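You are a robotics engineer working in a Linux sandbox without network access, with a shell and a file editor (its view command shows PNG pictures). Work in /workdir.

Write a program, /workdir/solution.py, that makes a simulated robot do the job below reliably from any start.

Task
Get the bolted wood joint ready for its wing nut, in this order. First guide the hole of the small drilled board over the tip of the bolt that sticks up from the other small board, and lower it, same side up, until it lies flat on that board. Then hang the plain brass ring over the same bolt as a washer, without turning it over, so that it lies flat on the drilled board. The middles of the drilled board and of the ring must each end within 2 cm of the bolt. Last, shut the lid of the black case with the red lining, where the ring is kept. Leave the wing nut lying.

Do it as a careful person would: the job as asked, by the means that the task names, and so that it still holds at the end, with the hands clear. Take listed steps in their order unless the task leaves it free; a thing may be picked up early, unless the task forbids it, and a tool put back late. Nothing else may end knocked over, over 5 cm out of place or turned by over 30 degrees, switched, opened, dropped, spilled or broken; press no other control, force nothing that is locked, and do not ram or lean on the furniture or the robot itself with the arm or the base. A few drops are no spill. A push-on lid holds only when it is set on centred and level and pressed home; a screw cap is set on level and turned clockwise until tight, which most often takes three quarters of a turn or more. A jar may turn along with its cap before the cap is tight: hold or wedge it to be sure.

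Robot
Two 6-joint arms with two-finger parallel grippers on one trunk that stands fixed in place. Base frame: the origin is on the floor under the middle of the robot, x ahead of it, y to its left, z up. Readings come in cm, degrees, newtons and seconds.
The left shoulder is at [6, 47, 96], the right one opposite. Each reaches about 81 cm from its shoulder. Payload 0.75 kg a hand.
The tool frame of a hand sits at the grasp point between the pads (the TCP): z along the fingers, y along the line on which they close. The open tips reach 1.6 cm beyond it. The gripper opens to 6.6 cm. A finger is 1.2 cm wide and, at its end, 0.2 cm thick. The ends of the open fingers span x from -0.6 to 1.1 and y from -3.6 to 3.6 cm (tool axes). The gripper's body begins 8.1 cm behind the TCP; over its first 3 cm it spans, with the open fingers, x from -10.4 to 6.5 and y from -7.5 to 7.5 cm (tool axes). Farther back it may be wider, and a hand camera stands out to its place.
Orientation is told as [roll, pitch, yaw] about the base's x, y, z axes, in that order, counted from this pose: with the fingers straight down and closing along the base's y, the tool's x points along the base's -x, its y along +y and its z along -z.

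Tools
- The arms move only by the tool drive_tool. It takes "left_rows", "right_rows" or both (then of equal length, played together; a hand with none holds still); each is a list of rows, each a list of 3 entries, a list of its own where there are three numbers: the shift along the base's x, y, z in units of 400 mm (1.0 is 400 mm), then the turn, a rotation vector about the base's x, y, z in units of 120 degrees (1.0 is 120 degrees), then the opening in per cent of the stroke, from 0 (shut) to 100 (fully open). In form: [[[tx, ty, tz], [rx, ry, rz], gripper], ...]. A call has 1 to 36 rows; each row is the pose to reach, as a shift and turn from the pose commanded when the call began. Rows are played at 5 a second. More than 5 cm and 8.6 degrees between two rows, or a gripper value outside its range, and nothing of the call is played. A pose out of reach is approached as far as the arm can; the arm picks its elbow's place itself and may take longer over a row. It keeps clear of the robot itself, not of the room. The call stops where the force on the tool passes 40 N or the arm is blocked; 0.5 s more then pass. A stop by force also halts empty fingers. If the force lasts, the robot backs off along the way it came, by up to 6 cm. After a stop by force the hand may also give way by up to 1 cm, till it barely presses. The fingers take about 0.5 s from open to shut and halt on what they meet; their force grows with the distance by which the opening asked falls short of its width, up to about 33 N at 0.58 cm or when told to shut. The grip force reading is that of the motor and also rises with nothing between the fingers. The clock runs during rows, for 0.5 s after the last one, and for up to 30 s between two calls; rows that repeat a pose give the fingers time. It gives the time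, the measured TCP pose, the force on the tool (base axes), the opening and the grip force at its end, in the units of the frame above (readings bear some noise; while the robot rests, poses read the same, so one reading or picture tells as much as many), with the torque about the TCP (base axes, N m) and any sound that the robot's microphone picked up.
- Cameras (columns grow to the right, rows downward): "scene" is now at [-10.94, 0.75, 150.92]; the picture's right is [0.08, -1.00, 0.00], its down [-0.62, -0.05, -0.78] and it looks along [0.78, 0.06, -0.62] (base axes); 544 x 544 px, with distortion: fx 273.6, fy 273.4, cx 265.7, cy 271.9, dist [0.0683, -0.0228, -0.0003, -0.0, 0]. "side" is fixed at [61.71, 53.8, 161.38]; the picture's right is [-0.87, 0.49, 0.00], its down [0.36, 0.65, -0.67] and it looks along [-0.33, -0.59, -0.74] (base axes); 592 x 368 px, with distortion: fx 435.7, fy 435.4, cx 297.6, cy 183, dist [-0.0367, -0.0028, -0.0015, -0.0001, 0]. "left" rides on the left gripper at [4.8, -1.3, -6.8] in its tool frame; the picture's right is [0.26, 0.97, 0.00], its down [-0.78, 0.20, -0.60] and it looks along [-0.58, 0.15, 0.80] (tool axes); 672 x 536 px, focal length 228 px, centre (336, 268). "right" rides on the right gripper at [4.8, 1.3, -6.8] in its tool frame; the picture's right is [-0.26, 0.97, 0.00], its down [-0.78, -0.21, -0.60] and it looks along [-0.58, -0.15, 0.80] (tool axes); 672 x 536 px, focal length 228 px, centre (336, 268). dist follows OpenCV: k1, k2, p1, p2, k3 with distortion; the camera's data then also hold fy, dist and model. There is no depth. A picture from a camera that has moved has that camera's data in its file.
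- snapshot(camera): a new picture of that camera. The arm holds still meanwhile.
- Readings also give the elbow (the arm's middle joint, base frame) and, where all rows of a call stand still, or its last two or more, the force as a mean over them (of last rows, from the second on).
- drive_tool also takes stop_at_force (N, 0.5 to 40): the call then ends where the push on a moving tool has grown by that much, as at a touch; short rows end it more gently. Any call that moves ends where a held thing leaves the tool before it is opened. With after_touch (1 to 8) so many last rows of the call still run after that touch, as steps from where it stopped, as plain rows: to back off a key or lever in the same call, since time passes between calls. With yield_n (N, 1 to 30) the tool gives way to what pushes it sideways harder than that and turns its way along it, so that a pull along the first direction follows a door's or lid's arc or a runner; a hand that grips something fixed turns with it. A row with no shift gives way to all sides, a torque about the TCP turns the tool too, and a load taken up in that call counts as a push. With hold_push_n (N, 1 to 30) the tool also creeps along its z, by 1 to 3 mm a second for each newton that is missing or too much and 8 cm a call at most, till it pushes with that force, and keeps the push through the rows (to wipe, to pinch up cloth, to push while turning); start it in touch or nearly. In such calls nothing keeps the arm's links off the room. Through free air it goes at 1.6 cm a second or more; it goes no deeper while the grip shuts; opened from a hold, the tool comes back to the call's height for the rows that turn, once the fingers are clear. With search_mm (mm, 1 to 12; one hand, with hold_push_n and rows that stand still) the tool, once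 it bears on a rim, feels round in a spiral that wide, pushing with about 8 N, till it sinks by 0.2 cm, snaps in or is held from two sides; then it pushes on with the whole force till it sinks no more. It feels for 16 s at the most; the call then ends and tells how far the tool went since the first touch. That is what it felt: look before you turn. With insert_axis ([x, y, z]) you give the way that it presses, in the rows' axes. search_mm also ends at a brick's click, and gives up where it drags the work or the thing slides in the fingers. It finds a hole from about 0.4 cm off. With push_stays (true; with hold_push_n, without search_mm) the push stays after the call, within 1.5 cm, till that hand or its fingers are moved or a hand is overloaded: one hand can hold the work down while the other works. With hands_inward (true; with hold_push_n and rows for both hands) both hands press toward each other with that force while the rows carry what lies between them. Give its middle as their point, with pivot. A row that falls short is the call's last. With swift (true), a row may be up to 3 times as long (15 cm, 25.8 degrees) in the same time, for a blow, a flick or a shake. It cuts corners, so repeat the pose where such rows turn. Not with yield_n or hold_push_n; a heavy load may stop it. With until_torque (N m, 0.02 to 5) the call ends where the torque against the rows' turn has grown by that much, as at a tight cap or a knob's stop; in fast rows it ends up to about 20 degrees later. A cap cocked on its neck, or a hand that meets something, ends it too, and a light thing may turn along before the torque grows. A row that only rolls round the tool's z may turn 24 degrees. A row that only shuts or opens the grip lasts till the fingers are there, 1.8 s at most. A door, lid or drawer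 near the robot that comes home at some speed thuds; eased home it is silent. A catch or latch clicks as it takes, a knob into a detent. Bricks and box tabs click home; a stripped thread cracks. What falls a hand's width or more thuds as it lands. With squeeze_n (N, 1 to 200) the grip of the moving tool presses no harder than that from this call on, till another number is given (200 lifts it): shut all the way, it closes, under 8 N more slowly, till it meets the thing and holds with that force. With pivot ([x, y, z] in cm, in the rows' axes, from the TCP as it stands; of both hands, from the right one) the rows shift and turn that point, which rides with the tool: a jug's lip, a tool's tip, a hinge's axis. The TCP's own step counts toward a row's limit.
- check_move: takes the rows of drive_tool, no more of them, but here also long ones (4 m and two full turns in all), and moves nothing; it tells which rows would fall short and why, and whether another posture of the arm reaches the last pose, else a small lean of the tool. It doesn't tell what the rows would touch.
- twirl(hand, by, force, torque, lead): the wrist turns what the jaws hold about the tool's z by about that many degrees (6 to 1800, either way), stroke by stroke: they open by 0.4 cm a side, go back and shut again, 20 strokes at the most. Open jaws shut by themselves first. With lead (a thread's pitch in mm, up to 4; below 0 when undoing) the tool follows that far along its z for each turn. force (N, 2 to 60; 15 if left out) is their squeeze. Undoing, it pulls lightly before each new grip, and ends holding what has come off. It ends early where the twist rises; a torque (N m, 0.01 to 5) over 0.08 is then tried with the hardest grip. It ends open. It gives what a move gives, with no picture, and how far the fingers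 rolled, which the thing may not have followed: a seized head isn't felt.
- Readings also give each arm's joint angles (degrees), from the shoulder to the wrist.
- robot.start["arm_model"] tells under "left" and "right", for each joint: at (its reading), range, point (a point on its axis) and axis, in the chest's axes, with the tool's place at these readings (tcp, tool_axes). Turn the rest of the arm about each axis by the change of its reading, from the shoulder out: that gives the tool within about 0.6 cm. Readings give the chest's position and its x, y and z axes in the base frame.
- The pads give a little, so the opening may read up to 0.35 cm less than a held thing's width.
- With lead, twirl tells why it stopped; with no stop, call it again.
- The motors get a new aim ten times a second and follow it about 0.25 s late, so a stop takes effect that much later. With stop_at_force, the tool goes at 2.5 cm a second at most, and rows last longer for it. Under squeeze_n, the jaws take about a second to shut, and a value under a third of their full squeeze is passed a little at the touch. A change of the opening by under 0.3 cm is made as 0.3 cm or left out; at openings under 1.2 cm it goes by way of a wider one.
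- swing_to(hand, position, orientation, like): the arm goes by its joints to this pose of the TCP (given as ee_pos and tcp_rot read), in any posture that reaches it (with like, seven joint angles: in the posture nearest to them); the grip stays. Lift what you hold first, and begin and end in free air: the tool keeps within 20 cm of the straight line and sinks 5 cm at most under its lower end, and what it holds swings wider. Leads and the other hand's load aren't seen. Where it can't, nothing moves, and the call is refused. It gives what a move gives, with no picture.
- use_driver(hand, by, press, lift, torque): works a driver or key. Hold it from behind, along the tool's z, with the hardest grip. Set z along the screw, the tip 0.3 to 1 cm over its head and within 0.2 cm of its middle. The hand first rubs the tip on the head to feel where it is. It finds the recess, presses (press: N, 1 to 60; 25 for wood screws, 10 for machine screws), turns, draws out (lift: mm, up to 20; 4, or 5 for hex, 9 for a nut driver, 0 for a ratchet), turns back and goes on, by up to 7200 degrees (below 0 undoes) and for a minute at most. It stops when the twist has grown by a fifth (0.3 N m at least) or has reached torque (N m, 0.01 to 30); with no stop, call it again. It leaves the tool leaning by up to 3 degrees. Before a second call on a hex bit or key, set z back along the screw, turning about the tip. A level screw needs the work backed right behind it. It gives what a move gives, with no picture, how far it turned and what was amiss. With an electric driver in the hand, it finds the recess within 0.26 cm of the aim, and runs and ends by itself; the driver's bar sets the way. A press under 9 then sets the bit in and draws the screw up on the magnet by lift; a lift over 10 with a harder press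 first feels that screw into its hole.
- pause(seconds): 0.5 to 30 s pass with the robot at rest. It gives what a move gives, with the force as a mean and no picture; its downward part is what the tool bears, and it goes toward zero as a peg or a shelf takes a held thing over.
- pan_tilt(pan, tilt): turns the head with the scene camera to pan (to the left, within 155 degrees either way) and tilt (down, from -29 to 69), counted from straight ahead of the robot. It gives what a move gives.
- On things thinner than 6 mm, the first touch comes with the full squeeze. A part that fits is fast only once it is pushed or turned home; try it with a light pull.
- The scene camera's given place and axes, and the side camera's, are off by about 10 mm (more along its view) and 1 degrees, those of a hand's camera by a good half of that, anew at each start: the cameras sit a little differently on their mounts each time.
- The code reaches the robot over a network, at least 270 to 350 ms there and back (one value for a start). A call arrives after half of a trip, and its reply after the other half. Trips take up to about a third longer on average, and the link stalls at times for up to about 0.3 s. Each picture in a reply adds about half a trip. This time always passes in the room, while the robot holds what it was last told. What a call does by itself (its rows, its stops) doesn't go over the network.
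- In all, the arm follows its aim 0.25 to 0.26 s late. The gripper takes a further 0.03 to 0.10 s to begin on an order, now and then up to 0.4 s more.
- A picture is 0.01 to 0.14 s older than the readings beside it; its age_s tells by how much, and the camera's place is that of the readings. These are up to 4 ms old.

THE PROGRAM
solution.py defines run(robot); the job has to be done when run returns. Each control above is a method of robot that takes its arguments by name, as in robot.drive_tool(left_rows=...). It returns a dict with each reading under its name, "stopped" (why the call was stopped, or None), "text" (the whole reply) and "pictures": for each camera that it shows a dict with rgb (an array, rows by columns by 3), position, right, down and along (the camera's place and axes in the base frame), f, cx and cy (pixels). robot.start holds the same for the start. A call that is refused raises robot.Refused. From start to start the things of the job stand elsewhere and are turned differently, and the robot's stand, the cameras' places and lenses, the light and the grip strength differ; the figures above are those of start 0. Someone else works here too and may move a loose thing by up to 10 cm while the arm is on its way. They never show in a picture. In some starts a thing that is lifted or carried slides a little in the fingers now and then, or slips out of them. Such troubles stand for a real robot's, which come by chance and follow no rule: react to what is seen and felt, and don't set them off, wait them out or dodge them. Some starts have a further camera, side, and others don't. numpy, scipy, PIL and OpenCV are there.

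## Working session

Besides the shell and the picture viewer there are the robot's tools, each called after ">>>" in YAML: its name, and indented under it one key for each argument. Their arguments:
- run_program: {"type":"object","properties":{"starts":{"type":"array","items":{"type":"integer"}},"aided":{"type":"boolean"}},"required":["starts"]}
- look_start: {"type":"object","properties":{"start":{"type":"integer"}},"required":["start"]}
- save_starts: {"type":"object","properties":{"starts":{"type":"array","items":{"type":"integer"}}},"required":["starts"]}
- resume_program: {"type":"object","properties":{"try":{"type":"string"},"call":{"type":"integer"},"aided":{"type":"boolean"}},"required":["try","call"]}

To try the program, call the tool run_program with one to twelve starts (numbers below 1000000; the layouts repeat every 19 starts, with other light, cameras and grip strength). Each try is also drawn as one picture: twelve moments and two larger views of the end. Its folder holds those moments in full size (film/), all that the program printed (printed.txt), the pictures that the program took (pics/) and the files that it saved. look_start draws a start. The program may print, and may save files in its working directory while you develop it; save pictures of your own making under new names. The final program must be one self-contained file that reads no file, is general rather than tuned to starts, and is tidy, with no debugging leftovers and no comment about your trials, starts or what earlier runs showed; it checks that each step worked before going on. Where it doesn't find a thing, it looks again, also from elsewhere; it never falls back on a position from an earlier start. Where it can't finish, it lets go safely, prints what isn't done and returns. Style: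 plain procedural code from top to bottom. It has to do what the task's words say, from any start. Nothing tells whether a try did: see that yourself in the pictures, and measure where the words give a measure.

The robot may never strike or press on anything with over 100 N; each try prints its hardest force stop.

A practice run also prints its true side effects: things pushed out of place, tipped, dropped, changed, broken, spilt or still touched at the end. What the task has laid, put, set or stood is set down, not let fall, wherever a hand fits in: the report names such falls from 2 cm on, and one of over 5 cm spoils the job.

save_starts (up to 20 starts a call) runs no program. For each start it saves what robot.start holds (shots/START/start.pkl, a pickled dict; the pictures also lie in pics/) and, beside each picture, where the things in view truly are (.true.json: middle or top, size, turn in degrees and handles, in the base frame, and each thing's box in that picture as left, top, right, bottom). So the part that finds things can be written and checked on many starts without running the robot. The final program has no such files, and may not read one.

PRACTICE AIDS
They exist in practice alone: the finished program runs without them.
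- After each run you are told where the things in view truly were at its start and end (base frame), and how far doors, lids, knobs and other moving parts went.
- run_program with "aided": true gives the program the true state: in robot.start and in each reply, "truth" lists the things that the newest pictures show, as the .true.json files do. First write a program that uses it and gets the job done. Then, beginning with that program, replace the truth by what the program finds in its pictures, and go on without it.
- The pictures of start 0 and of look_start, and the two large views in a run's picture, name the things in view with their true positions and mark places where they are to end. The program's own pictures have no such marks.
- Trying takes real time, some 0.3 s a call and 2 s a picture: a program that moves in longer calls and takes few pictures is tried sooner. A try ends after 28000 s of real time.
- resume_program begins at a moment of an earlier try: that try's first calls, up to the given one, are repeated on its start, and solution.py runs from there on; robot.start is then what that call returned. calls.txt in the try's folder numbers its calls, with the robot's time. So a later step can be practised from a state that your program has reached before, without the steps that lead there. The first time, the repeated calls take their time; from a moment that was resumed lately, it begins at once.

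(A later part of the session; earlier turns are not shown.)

>>> run_program:
  starts: [13,27,28,34,36,21,22,23,24,25,29,30]
  aided: true

```text
start 13: the program ran to its end; ended at 168 s after 97 calls; force stops 0; side effects: none; picture: runs/015_start13/film.png
truly, at the start (base frame, cm): drilled board middle [39.1, 20.9, 80.9], turned -90.0 degrees; board with bolt middle [45.7, 10.2, 83.1], turned -33.0 degrees; brass ring middle [37.9, -10.3, 85.4], turned -90.0 degrees; red-lined case lid middle [52.7, -15.4, 92.2], turned to 104.0 degrees (shut 0.0, open 104.0); cleaner spray trigger middle [41.7, -30.1, 102.6], turned to -0.0 degrees (shut 0.0, open 22.0); weed control spray trigger middle [50.9, -29.5, 102.6], turned to -0.0 degrees (shut 0.0, open 22.0); cleaner spray bottle middle [39.3, -32.8, 93.5], turned -132.0 degrees; buffing pad middle [37.9, -10.3, 82.9], turned -90.0 degrees; weed control spray bottle middle [48.5, -32.2, 93.5], turned -132.0 degrees; red-lined case middle [42.0, -14.8, 82.5], turned -93.0 degrees; coiled black cable middle [43.8, -18.4, 81.6]; glue bottle cap middle [30.8, -48.3, 91.1], turned -150.0 degrees; glue bottle middle [30.8, -48.3, 86.2], turned -150.0 degrees; smoked plastic case lid middle [69.9, -12.1, 104.3], turned to -0.0 degrees (shut 0.0, open 100.0); smoked plastic case middle [70.0, -12.1, 101.0], turned -90.0 degrees; wing nut middle [57.0, 13.0, 81.0], turned -90.0 degrees
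truly, at the end (base frame, cm): drilled board middle [45.8, 10.2, 82.8], turned -107.0 degrees; board with bolt middle [45.7, 10.2, 83.1], turned -33.0 degrees; brass ring middle [45.9, 10.1, 84.2], turned -68.0 degrees; red-lined case lid middle [42.0, -14.7, 86.2], turned to -0.0 degrees (shut 0.0, open 104.0); buffing pad middle [38.2, -10.1, 82.9], turned -90.0 degrees; cleaner spray trigger middle [41.7, -30.1, 102.6], turned to -0.0 degrees (shut 0.0, open 22.0); red-lined case middle [42.1, -14.7, 82.5], turned -93.0 degrees; coiled black cable middle [43.9, -18.4, 81.6]; cleaner spray bottle middle [39.3, -32.8, 93.5], turned -132.0 degrees; weed control spray trigger middle [50.9, -29.5, 102.6], turned to -0.0 degrees (shut 0.0, open 22.0); weed control spray bottle middle [48.5, -32.2, 93.5], turned -132.0 degrees; small screwdriver middle [52.7, 31.2, 82.0], turned -2.0 degrees; wing nut middle [57.0, 13.0, 81.0], turned -90.0 degrees; pliers handle middle [48.7, 33.6, 80.4], turned to 0.0 degrees (shut 0.0, open 30.0); pliers middle [48.5, 35.5, 80.4], turned -12.0 degrees; smoked plastic case middle [70.0, -12.1, 101.0], turned -90.0 degrees
truly, parts that move: red-lined case lid turns from 0 (shut) to 104 (open) degrees: 104 at the start, -0 to 104 on the way, -0 at the end; cleaner spray trigger turns from 0 (shut) to 22 (open) degrees: -0 at the start, -0 to -0 on the way, -0 at the end; weed control spray trigger turns from 0 (shut) to 22 (open) degrees: -0 at the start, -0 to -0 on the way, -0 at the end; smoked plastic case lid turns from 0 (shut) to 100 (open) degrees: -0 at the start, -0 to -0 on the way, -0 at the end; pliers handle turns from 0 (shut) to 30 (open) degrees: 0 at the start, 0 to 0 on the way, 0 at the end; parts organiser lid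 turns from 0 (shut) to 92 (open) degrees: -0 at the start, -0 to -0 on the way, -0 at the end; clear storage box lid turns from 0 (shut) to 100 (open) degrees: -0 at the start, -0 to -0 on the way, -0 at the end

start 27: the program ran to its end; ended at 178 s after 109 calls; force stops 0; side effects: none; picture: runs/015_start27/film.png
truly, at the start (base frame, cm): drilled board middle [43.4, 14.2, 80.9], turned -90.0 degrees; board with bolt middle [47.1, 2.7, 83.1], turned 162.0 degrees; brass ring middle [42.9, -10.3, 85.4], turned -90.0 degrees; red-lined case lid middle [57.7, -15.4, 92.2], turned to 104.0 degrees (shut 0.0, open 104.0); cleaner spray trigger middle [46.7, -30.1, 102.6], turned to -0.0 degrees (shut 0.0, open 22.0); weed control spray trigger middle [55.9, -29.5, 102.6], turned to -0.0 degrees (shut 0.0, open 22.0); cleaner spray bottle middle [44.3, -32.8, 93.5], turned -132.0 degrees; weed control spray bottle middle [53.5, -32.2, 93.5], turned -132.0 degrees; glue bottle cap middle [35.8, -48.3, 91.1], turned -150.0 degrees; buffing pad middle [42.9, -10.3, 82.9], turned -90.0 degrees; coiled black cable middle [48.8, -18.4, 81.6]; red-lined case middle [47.0, -14.8, 82.5], turned -93.0 degrees; glue bottle middle [35.8, -48.3, 86.2], turned -150.0 degrees; putty tin middle [46.3, -53.5, 90.8], turned -150.0 degrees; steel rod middle [50.3, -56.2, 97.2], turned 2.0 degrees; wax tin middle [45.3, -53.5, 85.0], turned -150.0 degrees
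truly, at the end (base frame, cm): drilled board middle [47.3, 2.9, 82.8], turned -105.0 degrees; board with bolt middle [47.2, 3.0, 83.1], turned 162.0 degrees; brass ring middle [47.5, 2.9, 84.2], turned -75.0 degrees; red-lined case lid middle [47.1, -14.8, 86.2], turned to -0.0 degrees (shut 0.0, open 104.0); buffing pad middle [43.1, -10.3, 82.9], turned -90.0 degrees; cleaner spray trigger middle [46.7, -30.1, 102.6], turned to -0.0 degrees (shut 0.0, open 22.0); red-lined case middle [47.2, -14.8, 82.5], turned -93.0 degrees; coiled black cable middle [49.0, -18.4, 81.6]; weed control spray trigger middle [55.9, -29.5, 102.6], turned to -0.0 degrees (shut 0.0, open 22.0); cleaner spray bottle middle [44.3, -32.8, 93.5], turned -132.0 degrees; weed control spray bottle middle [53.5, -32.2, 93.5], turned -132.0 degrees; small screwdriver middle [57.7, 31.2, 82.0], turned -2.0 degrees; wing nut middle [62.0, 13.0, 81.0], turned -90.0 degrees; pliers handle middle [53.7, 33.6, 80.4], turned to 0.0 degrees (shut 0.0, open 30.0); pliers middle [53.5, 35.5, 80.4], turned -12.0 degrees; bent chrome tube middle [62.6, 30.3, 81.1], turned -106.0 degrees
truly, parts that move: red-lined case lid turns from 0 (shut) to 104 (open) degrees: 104 at the start, -0 to 104 on the way, -0 at the end; cleaner spray trigger turns from 0 (shut) to 22 (open) degrees: -0 at the start, -0 to -0 on the way, -0 at the end; weed control spray trigger turns from 0 (shut) to 22 (open) degrees: -0 at the start, -0 to -0 on the way, -0 at the end; pliers handle turns from 0 (shut) to 30 (open) degrees: 0 at the start, 0 to 0 on the way, 0 at the end; parts organiser lid turns from 0 (shut) to 92 (open) degrees: -0 at the start, -0 to -0 on the way, -0 at the end; smoked plastic case lid turns from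 0 (shut) to 100 (open) degrees: -0 at the start, -0 to -0 on the way, -0 at the end; clear storage box lid turns from 0 (shut) to 100 (open) degrees: -0 at the start, -0 to -0 on the way, -0 at the end

start 28: the program ran to its end; ended at 163 s after 95 calls; force stops 0; side effects: none; picture: runs/015_start28/film.png
truly, at the start (base frame, cm): drilled board middle [55.5, 15.3, 80.9], turned -90.0 degrees; board with bolt middle [46.2, 0.6, 83.1], turned 58.0 degrees; brass ring middle [42.9, -15.3, 85.4], turned -90.0 degrees; red-lined case lid middle [57.7, -20.4, 92.2], turned to 104.0 degrees (shut 0.0, open 104.0); cleaner spray trigger middle [46.7, -35.1, 102.6], turned to -0.0 degrees (shut 0.0, open 22.0); weed control spray trigger middle [55.9, -34.5, 102.6], turned to -0.0 degrees (shut 0.0, open 22.0); cleaner spray bottle middle [44.3, -37.8, 93.5], turned -132.0 degrees; buffing pad middle [42.9, -15.3, 82.9], turned -90.0 degrees; red-lined case middle [47.0, -19.8, 82.5], turned -93.0 degrees; coiled black cable middle [48.8, -23.4, 81.6]; weed control spray bottle middle [53.5, -37.2, 93.5], turned -132.0 degrees; glue bottle cap middle [35.8, -53.3, 91.1], turned -150.0 degrees; small screwdriver middle [57.7, 26.2, 82.0], turned -2.0 degrees; glue bottle middle [35.8, -53.3, 86.2], turned -150.0 degrees; wing nut middle [62.0, 8.0, 81.0], turned -90.0 degrees; pliers handle middle [53.7, 28.6, 80.4], turned to 0.0 degrees (shut 0.0, open 30.0)
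truly, at the end (base frame, cm): drilled board middle [46.2, 0.4, 82.8], turned -112.0 degrees; board with bolt middle [46.1, 0.6, 83.1], turned 59.0 degrees; brass ring middle [46.4, 0.5, 84.2], turned -75.0 degrees; red-lined case lid middle [46.9, -19.8, 86.2], turned to -0.0 degrees (shut 0.0, open 104.0); buffing pad middle [42.7, -15.5, 82.9], turned -90.0 degrees; cleaner spray trigger middle [46.7, -35.1, 102.6], turned to -0.0 degrees (shut 0.0, open 22.0); red-lined case middle [47.0, -19.8, 82.5], turned -92.0 degrees; coiled black cable middle [48.8, -23.5, 81.6]; cleaner spray bottle middle [44.3, -37.8, 93.5], turned -132.0 degrees; weed control spray trigger middle [55.9, -34.5, 102.6], turned to -0.0 degrees (shut 0.0, open 22.0); weed control spray bottle middle [53.5, -37.2, 93.5], turned -132.0 degrees; small screwdriver middle [57.7, 26.2, 82.0], turned -2.0 degrees; wing nut middle [62.0, 8.0, 81.0], turned -90.0 degrees; pliers handle middle [53.7, 28.6, 80.4], turned to 0.0 degrees (shut 0.0, open 30.0); pliers middle [53.5, 30.5, 80.4], turned -12.0 degrees; bent chrome tube middle [62.6, 25.3, 81.1], turned -106.0 degrees
truly, parts that move: red-lined case lid turns from 0 (shut) to 104 (open) degrees: 104 at the start, -0 to 104 on the way, -0 at the end; cleaner spray trigger turns from 0 (shut) to 22 (open) degrees: -0 at the start, -0 to -0 on the way, -0 at the end; weed control spray trigger turns from 0 (shut) to 22 (open) degrees: -0 at the start, -0 to -0 on the way, -0 at the end; pliers handle turns from 0 (shut) to 30 (open) degrees: 0 at the start, 0 to 0 on the way, 0 at the end; oilstone box lid turns from 0 (shut) to 108 (open) degrees: 108 at the start, 108 to 108 on the way, 108 at the end; parts organiser lid turns from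 0 (shut) to 92 (open) degrees: -0 at the start, -0 to -0 on the way, -0 at the end; smoked plastic case lid turns from 0 (shut) to 100 (open) degrees: -0 at the start, -0 to -0 on the way, -0 at the end; clear storage box lid turns from 0 (shut) to 100 (open) degrees: -0 at the start, -0 to -0 on the way, -0 at the end

start 34: the program ran to its end; ended at 234 s after 164 calls; force stops 5, the hardest at 40 N; side effects: none; picture: runs/015_start34/film.png
truly, at the start (base frame, cm): drilled board middle [53.3, 19.4, 80.9], turned -90.0 degrees; board with bolt middle [41.2, 5.6, 83.1], turned 93.0 degrees; brass ring middle [37.9, -10.3, 85.4], turned -90.0 degrees; red-lined case lid middle [52.7, -15.4, 92.2], turned to 104.0 degrees (shut 0.0, open 104.0); cleaner spray trigger middle [41.7, -30.1, 102.6], turned to -0.0 degrees (shut 0.0, open 22.0); weed control spray trigger middle [50.9, -29.5, 102.6], turned to -0.0 degrees (shut 0.0, open 22.0); cleaner spray bottle middle [39.3, -32.8, 93.5], turned -132.0 degrees; buffing pad middle [37.9, -10.3, 82.9], turned -90.0 degrees; weed control spray bottle middle [48.5, -32.2, 93.5], turned -132.0 degrees; red-lined case middle [42.0, -14.8, 82.5], turned -93.0 degrees; coiled black cable middle [43.8, -18.4, 81.6]; glue bottle cap middle [30.8, -48.3, 91.1], turned -150.0 degrees; glue bottle middle [30.8, -48.3, 86.2], turned -150.0 degrees; wing nut middle [57.0, 13.0, 81.0], turned -90.0 degrees; putty tin middle [41.3, -53.5, 90.8], turned -150.0 degrees; small screwdriver middle [52.7, 31.2, 82.0], turned -2.0 degrees
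truly, at the end (base frame, cm): drilled board middle [57.8, 7.4, 80.9], turned -89.0 degrees; board with bolt middle [41.2, 5.6, 83.1], turned 93.0 degrees; brass ring middle [37.9, -10.3, 85.4], turned -90.0 degrees; red-lined case lid middle [52.7, -15.4, 92.2], turned to 104.0 degrees (shut 0.0, open 104.0); wing nut middle [57.4, 12.8, 81.0], turned -82.0 degrees; 30 mm bolt middle [60.6, -0.8, 80.9], turned -73.0 degrees; 30 mm bolt middle [64.3, -0.5, 80.9], turned -113.0 degrees; 40 mm bolt middle [64.4, -10.3, 80.9], turned -113.0 degrees; wasp spray can middle [79.2, 0.4, 98.6], turned -135.0 degrees; cleaner spray trigger middle [41.7, -30.1, 102.6], turned to -0.0 degrees (shut 0.0, open 22.0); bent chrome tube middle [57.6, 30.3, 81.1], turned -106.0 degrees; smoked plastic case middle [71.1, -14.9, 101.0], turned -92.0 degrees; parts organiser lid middle [71.9, -15.2, 87.8], turned to -0.0 degrees (shut 0.0, open 92.0); tape roll middle [76.7, -12.7, 90.2], turned -90.0 degrees; wasp spray cap middle [79.2, 0.4, 109.4], turned -135.0 degrees; smoked plastic case lid middle [71.0, -14.9, 104.3], turned to -0.0 degrees (shut 0.0, open 100.0)
truly, parts that move: red-lined case lid turns from 0 (shut) to 104 (open) degrees: 104 at the start, 104 to 104 on the way, 104 at the end; cleaner spray trigger turns from 0 (shut) to 22 (open) degrees: -0 at the start, -0 to -0 on the way, -0 at the end; weed control spray trigger turns from 0 (shut) to 22 (open) degrees: -0 at the start, -0 to -0 on the way, -0 at the end; pliers handle turns from 0 (shut) to 30 (open) degrees: 0 at the start, 0 to 0 on the way, 0 at the end; oilstone box lid turns from 0 (shut) to 108 (open) degrees: 108 at the start, 108 to 108 on the way, 108 at the end; parts organiser lid turns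 from 0 (shut) to 92 (open) degrees: -0 at the start, -0 to -0 on the way, -0 at the end; smoked plastic case lid turns from 0 (shut) to 100 (open) degrees: -0 at the start, -0 to -0 on the way, -0 at the end
mount_board: the bolt was not found
check_board: the drilled board is not on the bolt
mount_board: the bolt was not found
check_board: the drilled board is not on the bolt
mount_board: the thing slipped out of the fingers
check_board: the drilled board is not on the bolt
mount_board: the left hand was stopped: stopped in row 4 (left hand): the force on the tool passed its limit at 40 N (the readings are from after the stop); the commanded pose is now the measured one
check_board: the drilled board is not on the bolt
mount_board: the left hand was stopped: stopped in row 4 (left hand): the force on the tool passed its limit at 40 N (the readings are from after the stop); the commanded pose is now the measured one
check_board: the drilled board is not on the bolt
mount_board: the left hand was stopped: stopped in row 12 (left hand): the force on the tool passed its limit at 40 N (the readings are from after the stop); the commanded pose is now the measured one
check_board: the drilled board is not on the bolt
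Not done: putting the drilled board on the bolt, hanging the ring on the bolt, shutting the lid

start 36: the program ran to its end; ended at 579 s after 394 calls; force stops 0; side effects: lap board was dropped, not set down; picture: runs/015_start36/film.png
truly, at the start (base frame, cm): drilled board middle [45.7, 23.2, 80.9], turned -90.0 degrees; board with bolt middle [51.9, 5.9, 83.1], turned -123.0 degrees; brass ring middle [42.9, -10.3, 85.4], turned -90.0 degrees; red-lined case lid middle [57.7, -15.4, 92.2], turned to 104.0 degrees (shut 0.0, open 104.0); cleaner spray trigger middle [46.7, -30.1, 102.6], turned to -0.0 degrees (shut 0.0, open 22.0); buffing pad middle [42.9, -10.3, 82.9], turned -90.0 degrees; cleaner spray bottle middle [44.3, -32.8, 93.5], turned -132.0 degrees; weed control spray trigger middle [55.9, -29.5, 102.6], turned to -0.0 degrees (shut 0.0, open 22.0); red-lined case middle [47.0, -14.8, 82.5], turned -93.0 degrees; coiled black cable middle [48.8, -18.4, 81.6]; weed control spray bottle middle [53.5, -32.2, 93.5], turned -132.0 degrees; glue bottle cap middle [35.8, -48.3, 91.1], turned -150.0 degrees
truly, at the end (base frame, cm): drilled board middle [49.9, 14.0, 82.2], turned -115.0 degrees; board with bolt middle [51.9, 5.9, 83.1], turned -123.0 degrees; brass ring middle [42.9, -10.3, 85.4], turned -90.0 degrees; red-lined case lid middle [57.7, -15.4, 92.2], turned to 104.0 degrees (shut 0.0, open 104.0); buffing pad middle [42.9, -10.3, 82.9], turned -90.0 degrees; cleaner spray trigger middle [46.7, -30.1, 102.6], turned to -0.0 degrees (shut 0.0, open 22.0); red-lined case middle [47.0, -14.8, 82.5], turned -93.0 degrees; coiled black cable middle [48.8, -18.4, 81.6]; glue bottle cap middle [35.8, -48.3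, 91.1], turned -150.0 degrees; wing nut middle [62.0, 13.0, 81.0], turned -90.0 degrees; cleaner spray bottle middle [44.3, -32.8, 93.5], turned -132.0 degrees; weed control spray trigger middle [55.9, -29.5, 102.6], turned to -0.0 degrees (shut 0.0, open 22.0); small screwdriver middle [57.7, 31.2, 82.0], turned -2.0 degrees; 30 mm bolt middle [68.3, 3.1, 80.9], turned -115.0 degrees; glue bottle middle [35.8, -48.3, 86.2], turned -150.0 degrees; 40 mm bolt middle [68.1, -6.7, 80.9], turned -115.0 degrees
truly, parts that move: red-lined case lid turns from 0 (shut) to 104 (open) degrees: 104 at the start, 104 to 104 on the way, 104 at the end; cleaner spray trigger turns from 0 (shut) to 22 (open) degrees: -0 at the start, -0 to -0 on the way, -0 at the end; weed control spray trigger turns from 0 (shut) to 22 (open) degrees: -0 at the start, -0 to -0 on the way, -0 at the end; pliers handle turns from 0 (shut) to 30 (open) degrees: 0 at the start, 0 to 0 on the way, 0 at the end; parts organiser lid turns from 0 (shut) to 92 (open) degrees: -0 at the start, -0 to -0 on the way, -0 at the end; oilstone box lid turns from 0 (shut) to 108 (open) degrees: 108 at the start, 108 to 108 on the way, 108 at the end; smoked plastic case lid turns from 0 (shut) to 100 (open) degrees: -0 at the start, -0 to -0 on the way, -0 at the end
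mount_board: the bolt did not show through the hole
check_board: the drilled board is not on the bolt
mount_board: the bolt did not show through the hole
check_board: the drilled board is not on the bolt
mount_board: the thing slipped out of the fingers
check_board: the drilled board was not found
mount_board: the drilled board was not found
check_board: the drilled board was not found
mount_board: the drilled board was not found
check_board: the drilled board was not found
mount_board: the drilled board was not found
check_board: the drilled board is not on the bolt
Not done: putting the drilled board on the bolt, hanging the ring on the bolt, shutting the lid

start 21: the program ran to its end; ended at 157 s after 90 calls; force stops 0; side effects: none; picture: runs/015_start21/film.png
truly, at the start (base frame, cm): drilled board middle [42.2, 16.3, 80.9], turned -90.0 degrees; board with bolt middle [39.2, 4.8, 83.1], turned 30.0 degrees; brass ring middle [37.9, -15.3, 85.4], turned -90.0 degrees; red-lined case lid middle [52.7, -20.4, 92.2], turned to 104.0 degrees (shut 0.0, open 104.0); cleaner spray trigger middle [41.7, -35.1, 102.6], turned to -0.0 degrees (shut 0.0, open 22.0); weed control spray trigger middle [50.9, -34.5, 102.6], turned to -0.0 degrees (shut 0.0, open 22.0); cleaner spray bottle middle [39.3, -37.8, 93.5], turned -132.0 degrees; weed control spray bottle middle [48.5, -37.2, 93.5], turned -132.0 degrees; buffing pad middle [37.9, -15.3, 82.9], turned -90.0 degrees; coiled black cable middle [43.8, -23.4, 81.6]; red-lined case middle [42.0, -19.8, 82.5], turned -93.0 degrees; glue bottle cap middle [30.8, -53.3, 91.1], turned -150.0 degrees; glue bottle middle [30.8, -53.3, 86.2], turned -150.0 degrees; smoked plastic case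 lid middle [69.9, -17.1, 104.3], turned to -0.0 degrees (shut 0.0, open 100.0); smoked plastic case middle [70.0, -17.1, 101.0], turned -90.0 degrees; putty tin middle [41.3, -58.5, 90.8], turned -150.0 degrees
truly, at the end (base frame, cm): drilled board middle [39.5, 5.1, 82.8], turned -115.0 degrees; board with bolt middle [39.4, 5.1, 83.1], turned 30.0 degrees; brass ring middle [39.7, 4.9, 84.2], turned -74.0 degrees; red-lined case lid middle [42.0, -19.8, 86.2], turned to -0.0 degrees (shut 0.0, open 104.0); buffing pad middle [37.9, -15.4, 82.9], turned -90.0 degrees; cleaner spray trigger middle [41.7, -35.1, 102.6], turned to -0.0 degrees (shut 0.0, open 22.0); red-lined case middle [42.1, -19.8, 82.5], turned -93.0 degrees; coiled black cable middle [43.9, -23.4, 81.6]; weed control spray trigger middle [50.9, -34.5, 102.6], turned to -0.0 degrees (shut 0.0, open 22.0); cleaner spray bottle middle [39.3, -37.8, 93.5], turned -132.0 degrees; weed control spray bottle middle [48.5, -37.2, 93.5], turned -132.0 degrees; small screwdriver middle [52.7, 26.2, 82.0], turned -2.0 degrees; wing nut middle [57.0, 8.0, 81.0], turned -90.0 degrees; pliers handle middle [48.7, 28.6, 80.4], turned to 0.0 degrees (shut 0.0, open 30.0); pliers middle [48.5, 30.5, 80.4], turned -12.0 degrees; smoked plastic case middle [70.0, -17.1, 101.0], turned -90.0 degrees
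truly, parts that move: red-lined case lid turns from 0 (shut) to 104 (open) degrees: 104 at the start, -0 to 104 on the way, -0 at the end; cleaner spray trigger turns from 0 (shut) to 22 (open) degrees: -0 at the start, -0 to -0 on the way, -0 at the end; weed control spray trigger turns from 0 (shut) to 22 (open) degrees: -0 at the start, -0 to -0 on the way, -0 at the end; smoked plastic case lid turns from 0 (shut) to 100 (open) degrees: -0 at the start, -0 to -0 on the way, -0 at the end; pliers handle turns from 0 (shut) to 30 (open) degrees: 0 at the start, 0 to 0 on the way, 0 at the end; parts organiser lid turns from 0 (shut) to 92 (open) degrees: -0 at the start, -0 to -0 on the way, -0 at the end; clear storage box lid turns from 0 (shut) to 100 (open) degrees: -0 at the start, -0 to -0 on the way, -0 at the end

start 22: the program ran to its end; ended at 162 s after 97 calls; force stops 0; side effects: none; picture: runs/015_start22/film.png
truly, at the start (base frame, cm): drilled board middle [37.3, 19.0, 80.9], turned -90.0 degrees; board with bolt middle [39.6, 4.6, 83.1], turned -95.0 degrees; brass ring middle [37.9, -15.3, 85.4], turned -90.0 degrees; red-lined case lid middle [52.7, -20.4, 92.2], turned to 104.0 degrees (shut 0.0, open 104.0); cleaner spray trigger middle [41.7, -35.1, 102.6], turned to -0.0 degrees (shut 0.0, open 22.0); weed control spray trigger middle [50.9, -34.5, 102.6], turned to -0.0 degrees (shut 0.0, open 22.0); cleaner spray bottle middle [39.3, -37.8, 93.5], turned -132.0 degrees; weed control spray bottle middle [48.5, -37.2, 93.5], turned -132.0 degrees; buffing pad middle [37.9, -15.3, 82.9], turned -90.0 degrees; coiled black cable middle [43.8, -23.4, 81.6]; red-lined case middle [42.0, -19.8, 82.5], turned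 -93.0 degrees; glue bottle cap middle [30.8, -53.3, 91.1], turned -150.0 degrees; glue bottle middle [30.8, -53.3, 86.2], turned -150.0 degrees; putty tin middle [41.3, -58.5, 90.8], turned -150.0 degrees; smoked plastic case lid middle [69.9, -17.1, 104.3], turned to -0.0 degrees (shut 0.0, open 100.0); steel rod middle [45.3, -61.2, 97.2], turned 2.0 degrees
truly, at the end (base frame, cm): drilled board middle [39.8, 4.7, 82.8], turned -114.0 degrees; board with bolt middle [39.7, 4.7, 83.1], turned -95.0 degrees; brass ring middle [40.0, 4.6, 84.2], turned -76.0 degrees; red-lined case lid middle [41.9, -19.9, 86.2], turned to -0.0 degrees (shut 0.0, open 104.0); cleaner spray trigger middle [41.7, -35.1, 102.6], turned to -0.0 degrees (shut 0.0, open 22.0); buffing pad middle [37.8, -15.5, 82.9], turned -89.0 degrees; red-lined case middle [42.0, -19.9, 82.5], turned -92.0 degrees; coiled black cable middle [43.8, -23.5, 81.6]; weed control spray trigger middle [50.9, -34.5, 102.6], turned to -0.0 degrees (shut 0.0, open 22.0); cleaner spray bottle middle [39.3, -37.8, 93.5], turned -132.0 degrees; weed control spray bottle middle [48.5, -37.2, 93.5], turned -132.0 degrees; small screwdriver middle [52.7, 26.2, 82.0], turned -2.0 degrees; wing nut middle [57.0, 8.0, 81.0], turned -90.0 degrees; pliers handle middle [48.7, 28.6, 80.4], turned to 0.0 degrees (shut 0.0, open 30.0); pliers middle [48.5, 30.5, 80.4], turned -12.0 degrees; smoked plastic case middle [70.0, -17.1, 101.0], turned -90.0 degrees
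truly, parts that move: red-lined case lid turns from 0 (shut) to 104 (open) degrees: 104 at the start, -0 to 104 on the way, -0 at the end; cleaner spray trigger turns from 0 (shut) to 22 (open) degrees: -0 at the start, -0 to -0 on the way, -0 at the end; weed control spray trigger turns from 0 (shut) to 22 (open) degrees: -0 at the start, -0 to -0 on the way, -0 at the end; smoked plastic case lid turns from 0 (shut) to 100 (open) degrees: -0 at the start, -0 to -0 on the way, -0 at the end; pliers handle turns from 0 (shut) to 30 (open) degrees: 0 at the start, 0 to 0 on the way, 0 at the end; parts organiser lid turns from 0 (shut) to 92 (open) degrees: -0 at the start, -0 to -0 on the way, -0 at the end; clear storage box lid turns from 0 (shut) to 100 (open) degrees: -0 at the start, -0 to -0 on the way, -0 at the end

start 23: the program ran to its end; ended at 196 s after 132 calls; force stops 0; side effects: none; picture: runs/015_start23/film.png
truly, at the start (base frame, cm): drilled board middle [41.4, 21.0, 80.9], turned -90.0 degrees; board with bolt middle [39.1, 6.2, 83.1], turned -84.0 degrees; brass ring middle [37.9, -15.3, 85.4], turned -90.0 degrees; red-lined case lid middle [52.7, -20.4, 92.2], turned to 104.0 degrees (shut 0.0, open 104.0); cleaner spray trigger middle [41.7, -35.1, 102.6], turned to -0.0 degrees (shut 0.0, open 22.0); weed control spray trigger middle [50.9, -34.5, 102.6], turned to -0.0 degrees (shut 0.0, open 22.0); buffing pad middle [37.9, -15.3, 82.9], turned -90.0 degrees; cleaner spray bottle middle [39.3, -37.8, 93.5], turned -132.0 degrees; red-lined case middle [42.0, -19.8, 82.5], turned -93.0 degrees; coiled black cable middle [43.8, -23.4, 81.6]; weed control spray bottle middle [48.5, -37.2, 93.5], turned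 -132.0 degrees; glue bottle cap middle [30.8, -53.3, 91.1], turned -150.0 degrees; smoked plastic case lid middle [69.9, -17.1, 104.3], turned to -0.0 degrees (shut 0.0, open 100.0); small screwdriver middle [52.7, 26.2, 82.0], turned -2.0 degrees; wing nut middle [57.0, 8.0, 81.0], turned -90.0 degrees; smoked plastic case middle [70.0, -17.1, 101.0], turned -90.0 degrees
truly, at the end (base frame, cm): drilled board middle [39.4, 5.7, 82.8], turned -114.0 degrees; board with bolt middle [39.3, 5.8, 83.1], turned -84.0 degrees; brass ring middle [39.6, 5.6, 84.2], turned -70.0 degrees; red-lined case lid middle [42.0, -19.8, 86.2], turned to -0.0 degrees (shut 0.0, open 104.0); buffing pad middle [38.0, -15.2, 82.9], turned -90.0 degrees; cleaner spray trigger middle [41.7, -35.1, 102.6], turned to -0.0 degrees (shut 0.0, open 22.0); red-lined case middle [42.0, -19.8, 82.5], turned -93.0 degrees; coiled black cable middle [43.8, -23.4, 81.6]; cleaner spray bottle middle [39.3, -37.8, 93.5], turned -132.0 degrees; weed control spray trigger middle [50.9, -34.5, 102.6], turned to -0.0 degrees (shut 0.0, open 22.0); weed control spray bottle middle [48.5, -37.2, 93.5], turned -132.0 degrees; small screwdriver middle [52.7, 26.2, 82.0], turned -2.0 degrees; 50 mm bolt middle [59.9, -21.6, 80.9], turned -75.0 degrees; wing nut middle [57.0, 8.0, 81.0], turned -90.0 degrees; pliers handle middle [48.7, 28.6, 80.4], turned to 0.0 degrees (shut 0.0, open 30.0); 40 mm bolt middle [59.7, -11.8, 80.9], turned -75.0 degrees
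truly, parts that move: red-lined case lid turns from 0 (shut) to 104 (open) degrees: 104 at the start, -0 to 104 on the way, -0 at the end; cleaner spray trigger turns from 0 (shut) to 22 (open) degrees: -0 at the start, -0 to -0 on the way, -0 at the end; weed control spray trigger turns from 0 (shut) to 22 (open) degrees: -0 at the start, -0 to -0 on the way, -0 at the end; smoked plastic case lid turns from 0 (shut) to 100 (open) degrees: -0 at the start, -0 to -0 on the way, -0 at the end; pliers handle turns from 0 (shut) to 30 (open) degrees: 0 at the start, 0 to 0 on the way, 0 at the end; hand drill crank turns from 0 (shut) to 360 (open) degrees: 0 at the start, 0 to 0 on the way, 0 at the end; hand drill chuck turns from 0 (shut) to 360 (open) degrees: 0 at the start, 0 to 0 on the way, 0 at the end; parts organiser lid turns from 0 (shut) to 92 (open) degrees: -0 at the start, -0 to -0 on the way, -0 at the end

start 24: the program ran to its end; ended at 202 s after 122 calls; force stops 0; side effects: none; picture: runs/015_start24/film.png
truly, at the start (base frame, cm): drilled board middle [35.3, 15.3, 80.9], turned -90.0 degrees; board with bolt middle [34.0, -1.9, 83.1], turned 5.0 degrees; brass ring middle [32.9, -15.3, 85.4], turned -90.0 degrees; red-lined case lid middle [47.7, -20.4, 92.2], turned to 104.0 degrees (shut 0.0, open 104.0); cleaner spray trigger middle [36.7, -35.1, 102.6], turned to -0.0 degrees (shut 0.0, open 22.0); weed control spray trigger middle [45.9, -34.5, 102.6], turned to -0.0 degrees (shut 0.0, open 22.0); cleaner spray bottle middle [34.3, -37.8, 93.5], turned -132.0 degrees; weed control spray bottle middle [43.5, -37.2, 93.5], turned -132.0 degrees; glue bottle cap middle [26.5, -52.8, 91.1], turned -154.0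 degrees; coiled black cable middle [38.8, -23.4, 81.6]; buffing pad middle [32.9, -15.3, 82.9], turned -90.0 degrees; steel rod middle [40.7, -61.1, 97.2], turned 1.0 degrees; smoked plastic case lid middle [64.9, -17.2, 104.3], turned to -0.0 degrees (shut 0.0, open 100.0); red-lined case middle [37.0, -19.8, 82.5], turned -93.0 degrees; putty tin middle [36.7, -58.4, 90.8], turned -151.0 degrees; smoked plastic case middle [65.0, -17.2, 101.0], turned -90.0 degrees
truly, at the end (base frame, cm): drilled board middle [34.1, -2.0, 82.8], turned -109.0 degrees; board with bolt middle [34.0, -1.9, 83.1], turned 6.0 degrees; brass ring middle [34.0, -1.9, 84.2], turned -77.0 degrees; red-lined case lid middle [37.5, -20.1, 86.2], turned to -0.0 degrees (shut 0.0, open 104.0); buffing pad middle [33.1, -15.8, 82.9], turned -85.0 degrees; cleaner spray trigger middle [36.7, -35.1, 102.6], turned to -0.0 degrees (shut 0.0, open 22.0); red-lined case middle [37.5, -20.1, 82.5], turned -93.0 degrees; coiled black cable middle [39.3, -23.7, 81.6]; weed control spray trigger middle [45.9, -34.5, 102.6], turned to -0.0 degrees (shut 0.0, open 22.0); cleaner spray bottle middle [34.3, -37.8, 93.5], turned -132.0 degrees; weed control spray bottle middle [43.5, -37.2, 93.5], turned -132.0 degrees; small screwdriver middle [47.7, 26.2, 82.0], turned -2.0 degrees; wing nut middle [52.0, 8.0, 81.0], turned -90.0 degrees; pliers handle middle [43.7, 28.6, 80.4], turned to 0.0 degrees (shut 0.0, open 30.0); pliers middle [43.5, 30.5, 80.4], turned -12.0 degrees; bent chrome tube middle [52.7, 25.3, 81.1], turned -106.0 degrees
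truly, parts that move: red-lined case lid turns from 0 (shut) to 104 (open) degrees: 104 at the start, -0 to 104 on the way, -0 at the end; cleaner spray trigger turns from 0 (shut) to 22 (open) degrees: -0 at the start, -0 to -0 on the way, -0 at the end; weed control spray trigger turns from 0 (shut) to 22 (open) degrees: -0 at the start, -0 to -0 on the way, -0 at the end; smoked plastic case lid turns from 0 (shut) to 100 (open) degrees: -0 at the start, -0 to -0 on the way, -0 at the end; pliers handle turns from 0 (shut) to 30 (open) degrees: 0 at the start, 0 to 0 on the way, 0 at the end; oilstone box lid turns from 0 (shut) to 108 (open) degrees: 108 at the start, 108 to 108 on the way, 108 at the end; parts organiser lid turns from 0 (shut) to 92 (open) degrees: -0 at the start, -0 to -0 on the way, -0 at the end; clear storage box lid turns from 0 (shut) to 100 (open) degrees: -0 at the start, -0 to -0 on the way, -0 at the end

start 25: the program ran to its end; ended at 172 s after 100 calls; force stops 0; side effects: none; picture: runs/015_start25/film.png
truly, at the start (base frame, cm): drilled board middle [39.9, 20.4, 80.9], turned -90.0 degrees; board with bolt middle [44.6, 5.7, 83.1], turned -80.0 degrees; brass ring middle [37.9, -15.3, 85.4], turned -90.0 degrees; red-lined case lid middle [52.7, -20.4, 92.2], turned to 104.0 degrees (shut 0.0, open 104.0); cleaner spray trigger middle [41.7, -35.1, 102.6], turned to -0.0 degrees (shut 0.0, open 22.0); weed control spray trigger middle [50.9, -34.5, 102.6], turned to -0.0 degrees (shut 0.0, open 22.0); buffing pad middle [37.9, -15.3, 82.9], turned -90.0 degrees; cleaner spray bottle middle [39.3, -37.8, 93.5], turned -132.0 degrees; red-lined case middle [42.0, -19.8, 82.5], turned -93.0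 degrees; coiled black cable middle [43.8, -23.4, 81.6]; weed control spray bottle middle [48.5, -37.2, 93.5], turned -132.0 degrees; glue bottle cap middle [30.8, -53.3, 91.1], turned -150.0 degrees; wing nut middle [57.0, 8.0, 81.0], turned -90.0 degrees; small screwdriver middle [52.7, 26.2, 82.0], turned -2.0 degrees; glue bottle middle [30.8, -53.3, 86.2], turned -150.0 degrees; smoked plastic case lid middle [69.9, -17.1, 104.3], turned to -0.0 degrees (shut 0.0, open 100.0)
truly, at the end (base frame, cm): drilled board middle [44.7, 5.6, 82.8], turned -112.0 degrees; board with bolt middle [44.7, 5.7, 83.1], turned -80.0 degrees; brass ring middle [44.8, 5.5, 84.2], turned -69.0 degrees; red-lined case lid middle [42.1, -19.9, 86.2], turned to -0.0 degrees (shut 0.0, open 104.0); buffing pad middle [38.0, -15.4, 82.9], turned -90.0 degrees; cleaner spray trigger middle [41.7, -35.1, 102.6], turned to -0.0 degrees (shut 0.0, open 22.0); red-lined case middle [42.2, -19.9, 82.5], turned -93.0 degrees; coiled black cable middle [44.0, -23.5, 81.6]; cleaner spray bottle middle [39.3, -37.8, 93.5], turned -132.0 degrees; weed control spray trigger middle [50.9, -34.5, 102.6], turned to -0.0 degrees (shut 0.0, open 22.0); weed control spray bottle middle [48.5, -37.2, 93.5], turned -132.0 degrees; small screwdriver middle [52.7, 26.2, 82.0], turned -2.0 degrees; wing nut middle [57.0, 8.0, 81.0], turned -90.0 degrees; pliers handle middle [48.7, 28.6, 80.4], turned to 0.0 degrees (shut 0.0, open 30.0); pliers middle [48.5, 30.5, 80.4], turned -12.0 degrees; bent chrome tube middle [57.6, 25.3, 81.1], turned -106.0 degrees
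truly, parts that move: red-lined case lid turns from 0 (shut) to 104 (open) degrees: 104 at the start, -0 to 104 on the way, -0 at the end; cleaner spray trigger turns from 0 (shut) to 22 (open) degrees: -0 at the start, -0 to -0 on the way, -0 at the end; weed control spray trigger turns from 0 (shut) to 22 (open) degrees: -0 at the start, -0 to -0 on the way, -0 at the end; smoked plastic case lid turns from 0 (shut) to 100 (open) degrees: -0 at the start, -0 to -0 on the way, -0 at the end; pliers handle turns from 0 (shut) to 30 (open) degrees: 0 at the start, 0 to 0 on the way, 0 at the end; oilstone box lid turns from 0 (shut) to 108 (open) degrees: 108 at the start, 108 to 108 on the way, 108 at the end; parts organiser lid turns from 0 (shut) to 92 (open) degrees: -0 at the start, -0 to -0 on the way, -0 at the end; clear storage box lid turns from 0 (shut) to 100 (open) degrees: -0 at the start, -0 to -0 on the way, -0 at the end

start 29: the program ran to its end; ended at 202 s after 122 calls; force stops 0; side effects: none; picture: runs/015_start29/film.png
truly, at the start (base frame, cm): drilled board middle [44.2, 18.6, 80.9], turned -90.0 degrees; board with bolt middle [47.0, 3.2, 83.1], turned -7.0 degrees; brass ring middle [42.9, -15.3, 85.4], turned -90.0 degrees; red-lined case lid middle [57.7, -20.4, 92.2], turned to 104.0 degrees (shut 0.0, open 104.0); cleaner spray trigger middle [46.7, -35.1, 102.6], turned to -0.0 degrees (shut 0.0, open 22.0); buffing pad middle [42.9, -15.3, 82.9], turned -90.0 degrees; weed control spray trigger middle [55.9, -34.5, 102.6], turned to -0.0 degrees (shut 0.0, open 22.0); cleaner spray bottle middle [44.3, -37.8, 93.5], turned -132.0 degrees; red-lined case middle [47.0, -19.8, 82.5], turned -93.0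 degrees; coiled black cable middle [48.8, -23.4, 81.6]; weed control spray bottle middle [53.5, -37.2, 93.5], turned -132.0 degrees; glue bottle cap middle [35.8, -53.3, 91.1], turned -150.0 degrees; small screwdriver middle [57.7, 26.2, 82.0], turned -2.0 degrees; glue bottle middle [35.8, -53.3, 86.2], turned -150.0 degrees; smoked plastic case lid middle [74.9, -17.1, 104.3], turned to -0.0 degrees (shut 0.0, open 100.0)
truly, at the end (base frame, cm): drilled board middle [47.1, 3.2, 82.8], turned -109.0 degrees; board with bolt middle [47.0, 3.2, 83.1], turned -7.0 degrees; brass ring middle [47.4, 3.1, 84.2], turned -72.0 degrees; red-lined case lid middle [47.0, -19.8, 86.2], turned to -0.0 degrees (shut 0.0, open 104.0); buffing pad middle [43.1, -15.2, 82.9], turned -90.0 degrees; cleaner spray trigger middle [46.7, -35.1, 102.6], turned to -0.0 degrees (shut 0.0, open 22.0); red-lined case middle [47.0, -19.8, 82.5], turned -93.0 degrees; coiled black cable middle [48.8, -23.4, 81.6]; weed control spray trigger middle [55.9, -34.5, 102.6], turned to -0.0 degrees (shut 0.0, open 22.0); cleaner spray bottle middle [44.3, -37.8, 93.5], turned -132.0 degrees; weed control spray bottle middle [53.5, -37.2, 93.5], turned -132.0 degrees; small screwdriver middle [57.7, 26.2, 82.0], turned -2.0 degrees; wing nut middle [62.0, 8.0, 81.0], turned -90.0 degrees; pliers handle middle [53.7, 28.6, 80.4], turned to 0.0 degrees (shut 0.0, open 30.0); pliers middle [53.5, 30.5, 80.4], turned -12.0 degrees; bent chrome tube middle [62.6, 25.3, 81.1], turned -106.0 degrees
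truly, parts that move: red-lined case lid turns from 0 (shut) to 104 (open) degrees: 104 at the start, -0 to 104 on the way, -0 at the end; cleaner spray trigger turns from 0 (shut) to 22 (open) degrees: -0 at the start, -0 to -0 on the way, -0 at the end; weed control spray trigger turns from 0 (shut) to 22 (open) degrees: -0 at the start, -0 to -0 on the way, -0 at the end; smoked plastic case lid turns from 0 (shut) to 100 (open) degrees: -0 at the start, -0 to -0 on the way, -0 at the end; pliers handle turns from 0 (shut) to 30 (open) degrees: 0 at the start, 0 to 0 on the way, 0 at the end; parts organiser lid turns from 0 (shut) to 92 (open) degrees: -0 at the start, -0 to -0 on the way, -0 at the end; clear storage box lid turns from 0 (shut) to 100 (open) degrees: -0 at the start, -0 to -0 on the way, -0 at the end
mount_board: the thing slipped out of the fingers
check_board: the drilled board is not on the bolt

start 30: the program ran to its end; ended at 185 s after 122 calls; force stops 0; side effects: none; picture: runs/015_start30/film.png
truly, at the start (base frame, cm): drilled board middle [38.6, 25.2, 80.9], turned -90.0 degrees; board with bolt middle [41.0, 10.3, 83.1], turned 103.0 degrees; brass ring middle [37.9, -10.3, 85.4], turned -90.0 degrees; red-lined case lid middle [52.7, -15.4, 92.2], turned to 104.0 degrees (shut 0.0, open 104.0); cleaner spray trigger middle [41.7, -30.1, 102.6], turned to -0.0 degrees (shut 0.0, open 22.0); weed control spray trigger middle [50.9, -29.5, 102.6], turned to -0.0 degrees (shut 0.0, open 22.0); cleaner spray bottle middle [39.3, -32.8, 93.5], turned -132.0 degrees; buffing pad middle [37.9, -10.3, 82.9], turned -90.0 degrees; weed control spray bottle middle [48.5, -32.2, 93.5], turned -132.0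 degrees; red-lined case middle [42.0, -14.8, 82.5], turned -93.0 degrees; coiled black cable middle [43.8, -18.4, 81.6]; glue bottle cap middle [30.8, -48.3, 91.1], turned -150.0 degrees; glue bottle middle [30.8, -48.3, 86.2], turned -150.0 degrees; smoked plastic case lid middle [69.9, -12.1, 104.3], turned to -0.0 degrees (shut 0.0, open 100.0); smoked plastic case middle [70.0, -12.1, 101.0], turned -90.0 degrees; putty tin middle [41.3, -53.5, 90.8], turned -150.0 degrees
truly, at the end (base frame, cm): drilled board middle [41.1, 10.1, 82.8], turned -110.0 degrees; board with bolt middle [41.1, 10.1, 83.1], turned 103.0 degrees; brass ring middle [41.4, 10.0, 84.2], turned -70.0 degrees; red-lined case lid middle [41.9, -14.9, 86.2], turned to -0.0 degrees (shut 0.0, open 104.0); buffing pad middle [37.8, -10.4, 82.9], turned -90.0 degrees; cleaner spray trigger middle [41.7, -30.1, 102.6], turned to -0.0 degrees (shut 0.0, open 22.0); red-lined case middle [42.0, -14.9, 82.5], turned -93.0 degrees; coiled black cable middle [43.8, -18.5, 81.6]; cleaner spray bottle middle [39.3, -32.8, 93.5], turned -132.0 degrees; weed control spray trigger middle [50.9, -29.5, 102.6], turned to -0.0 degrees (shut 0.0, open 22.0); weed control spray bottle middle [48.5, -32.2, 93.5], turned -132.0 degrees; small screwdriver middle [52.7, 31.2, 82.0], turned -2.0 degrees; wing nut middle [57.0, 13.0, 81.0], turned -90.0 degrees; pliers handle middle [48.7, 33.6, 80.4], turned to 0.0 degrees (shut 0.0, open 30.0); pliers middle [48.5, 35.5, 80.4], turned -12.0 degrees; smoked plastic case middle [70.0, -12.1, 101.0], turned -90.0 degrees
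truly, parts that move: red-lined case lid turns from 0 (shut) to 104 (open) degrees: 104 at the start, -0 to 104 on the way, -0 at the end; cleaner spray trigger turns from 0 (shut) to 22 (open) degrees: -0 at the start, -0 to -0 on the way, -0 at the end; weed control spray trigger turns from 0 (shut) to 22 (open) degrees: -0 at the start, -0 to -0 on the way, -0 at the end; smoked plastic case lid turns from 0 (shut) to 100 (open) degrees: -0 at the start, -0 to -0 on the way, -0 at the end; pliers handle turns from 0 (shut) to 30 (open) degrees: 0 at the start, 0 to 0 on the way, 0 at the end; parts organiser lid turns from 0 (shut) to 92 (open) degrees: -0 at the start, -0 to -0 on the way, -0 at the end; clear storage box lid turns from 0 (shut) to 100 (open) degrees: -0 at the start, -0 to -0 on the way, -0 at the end
```

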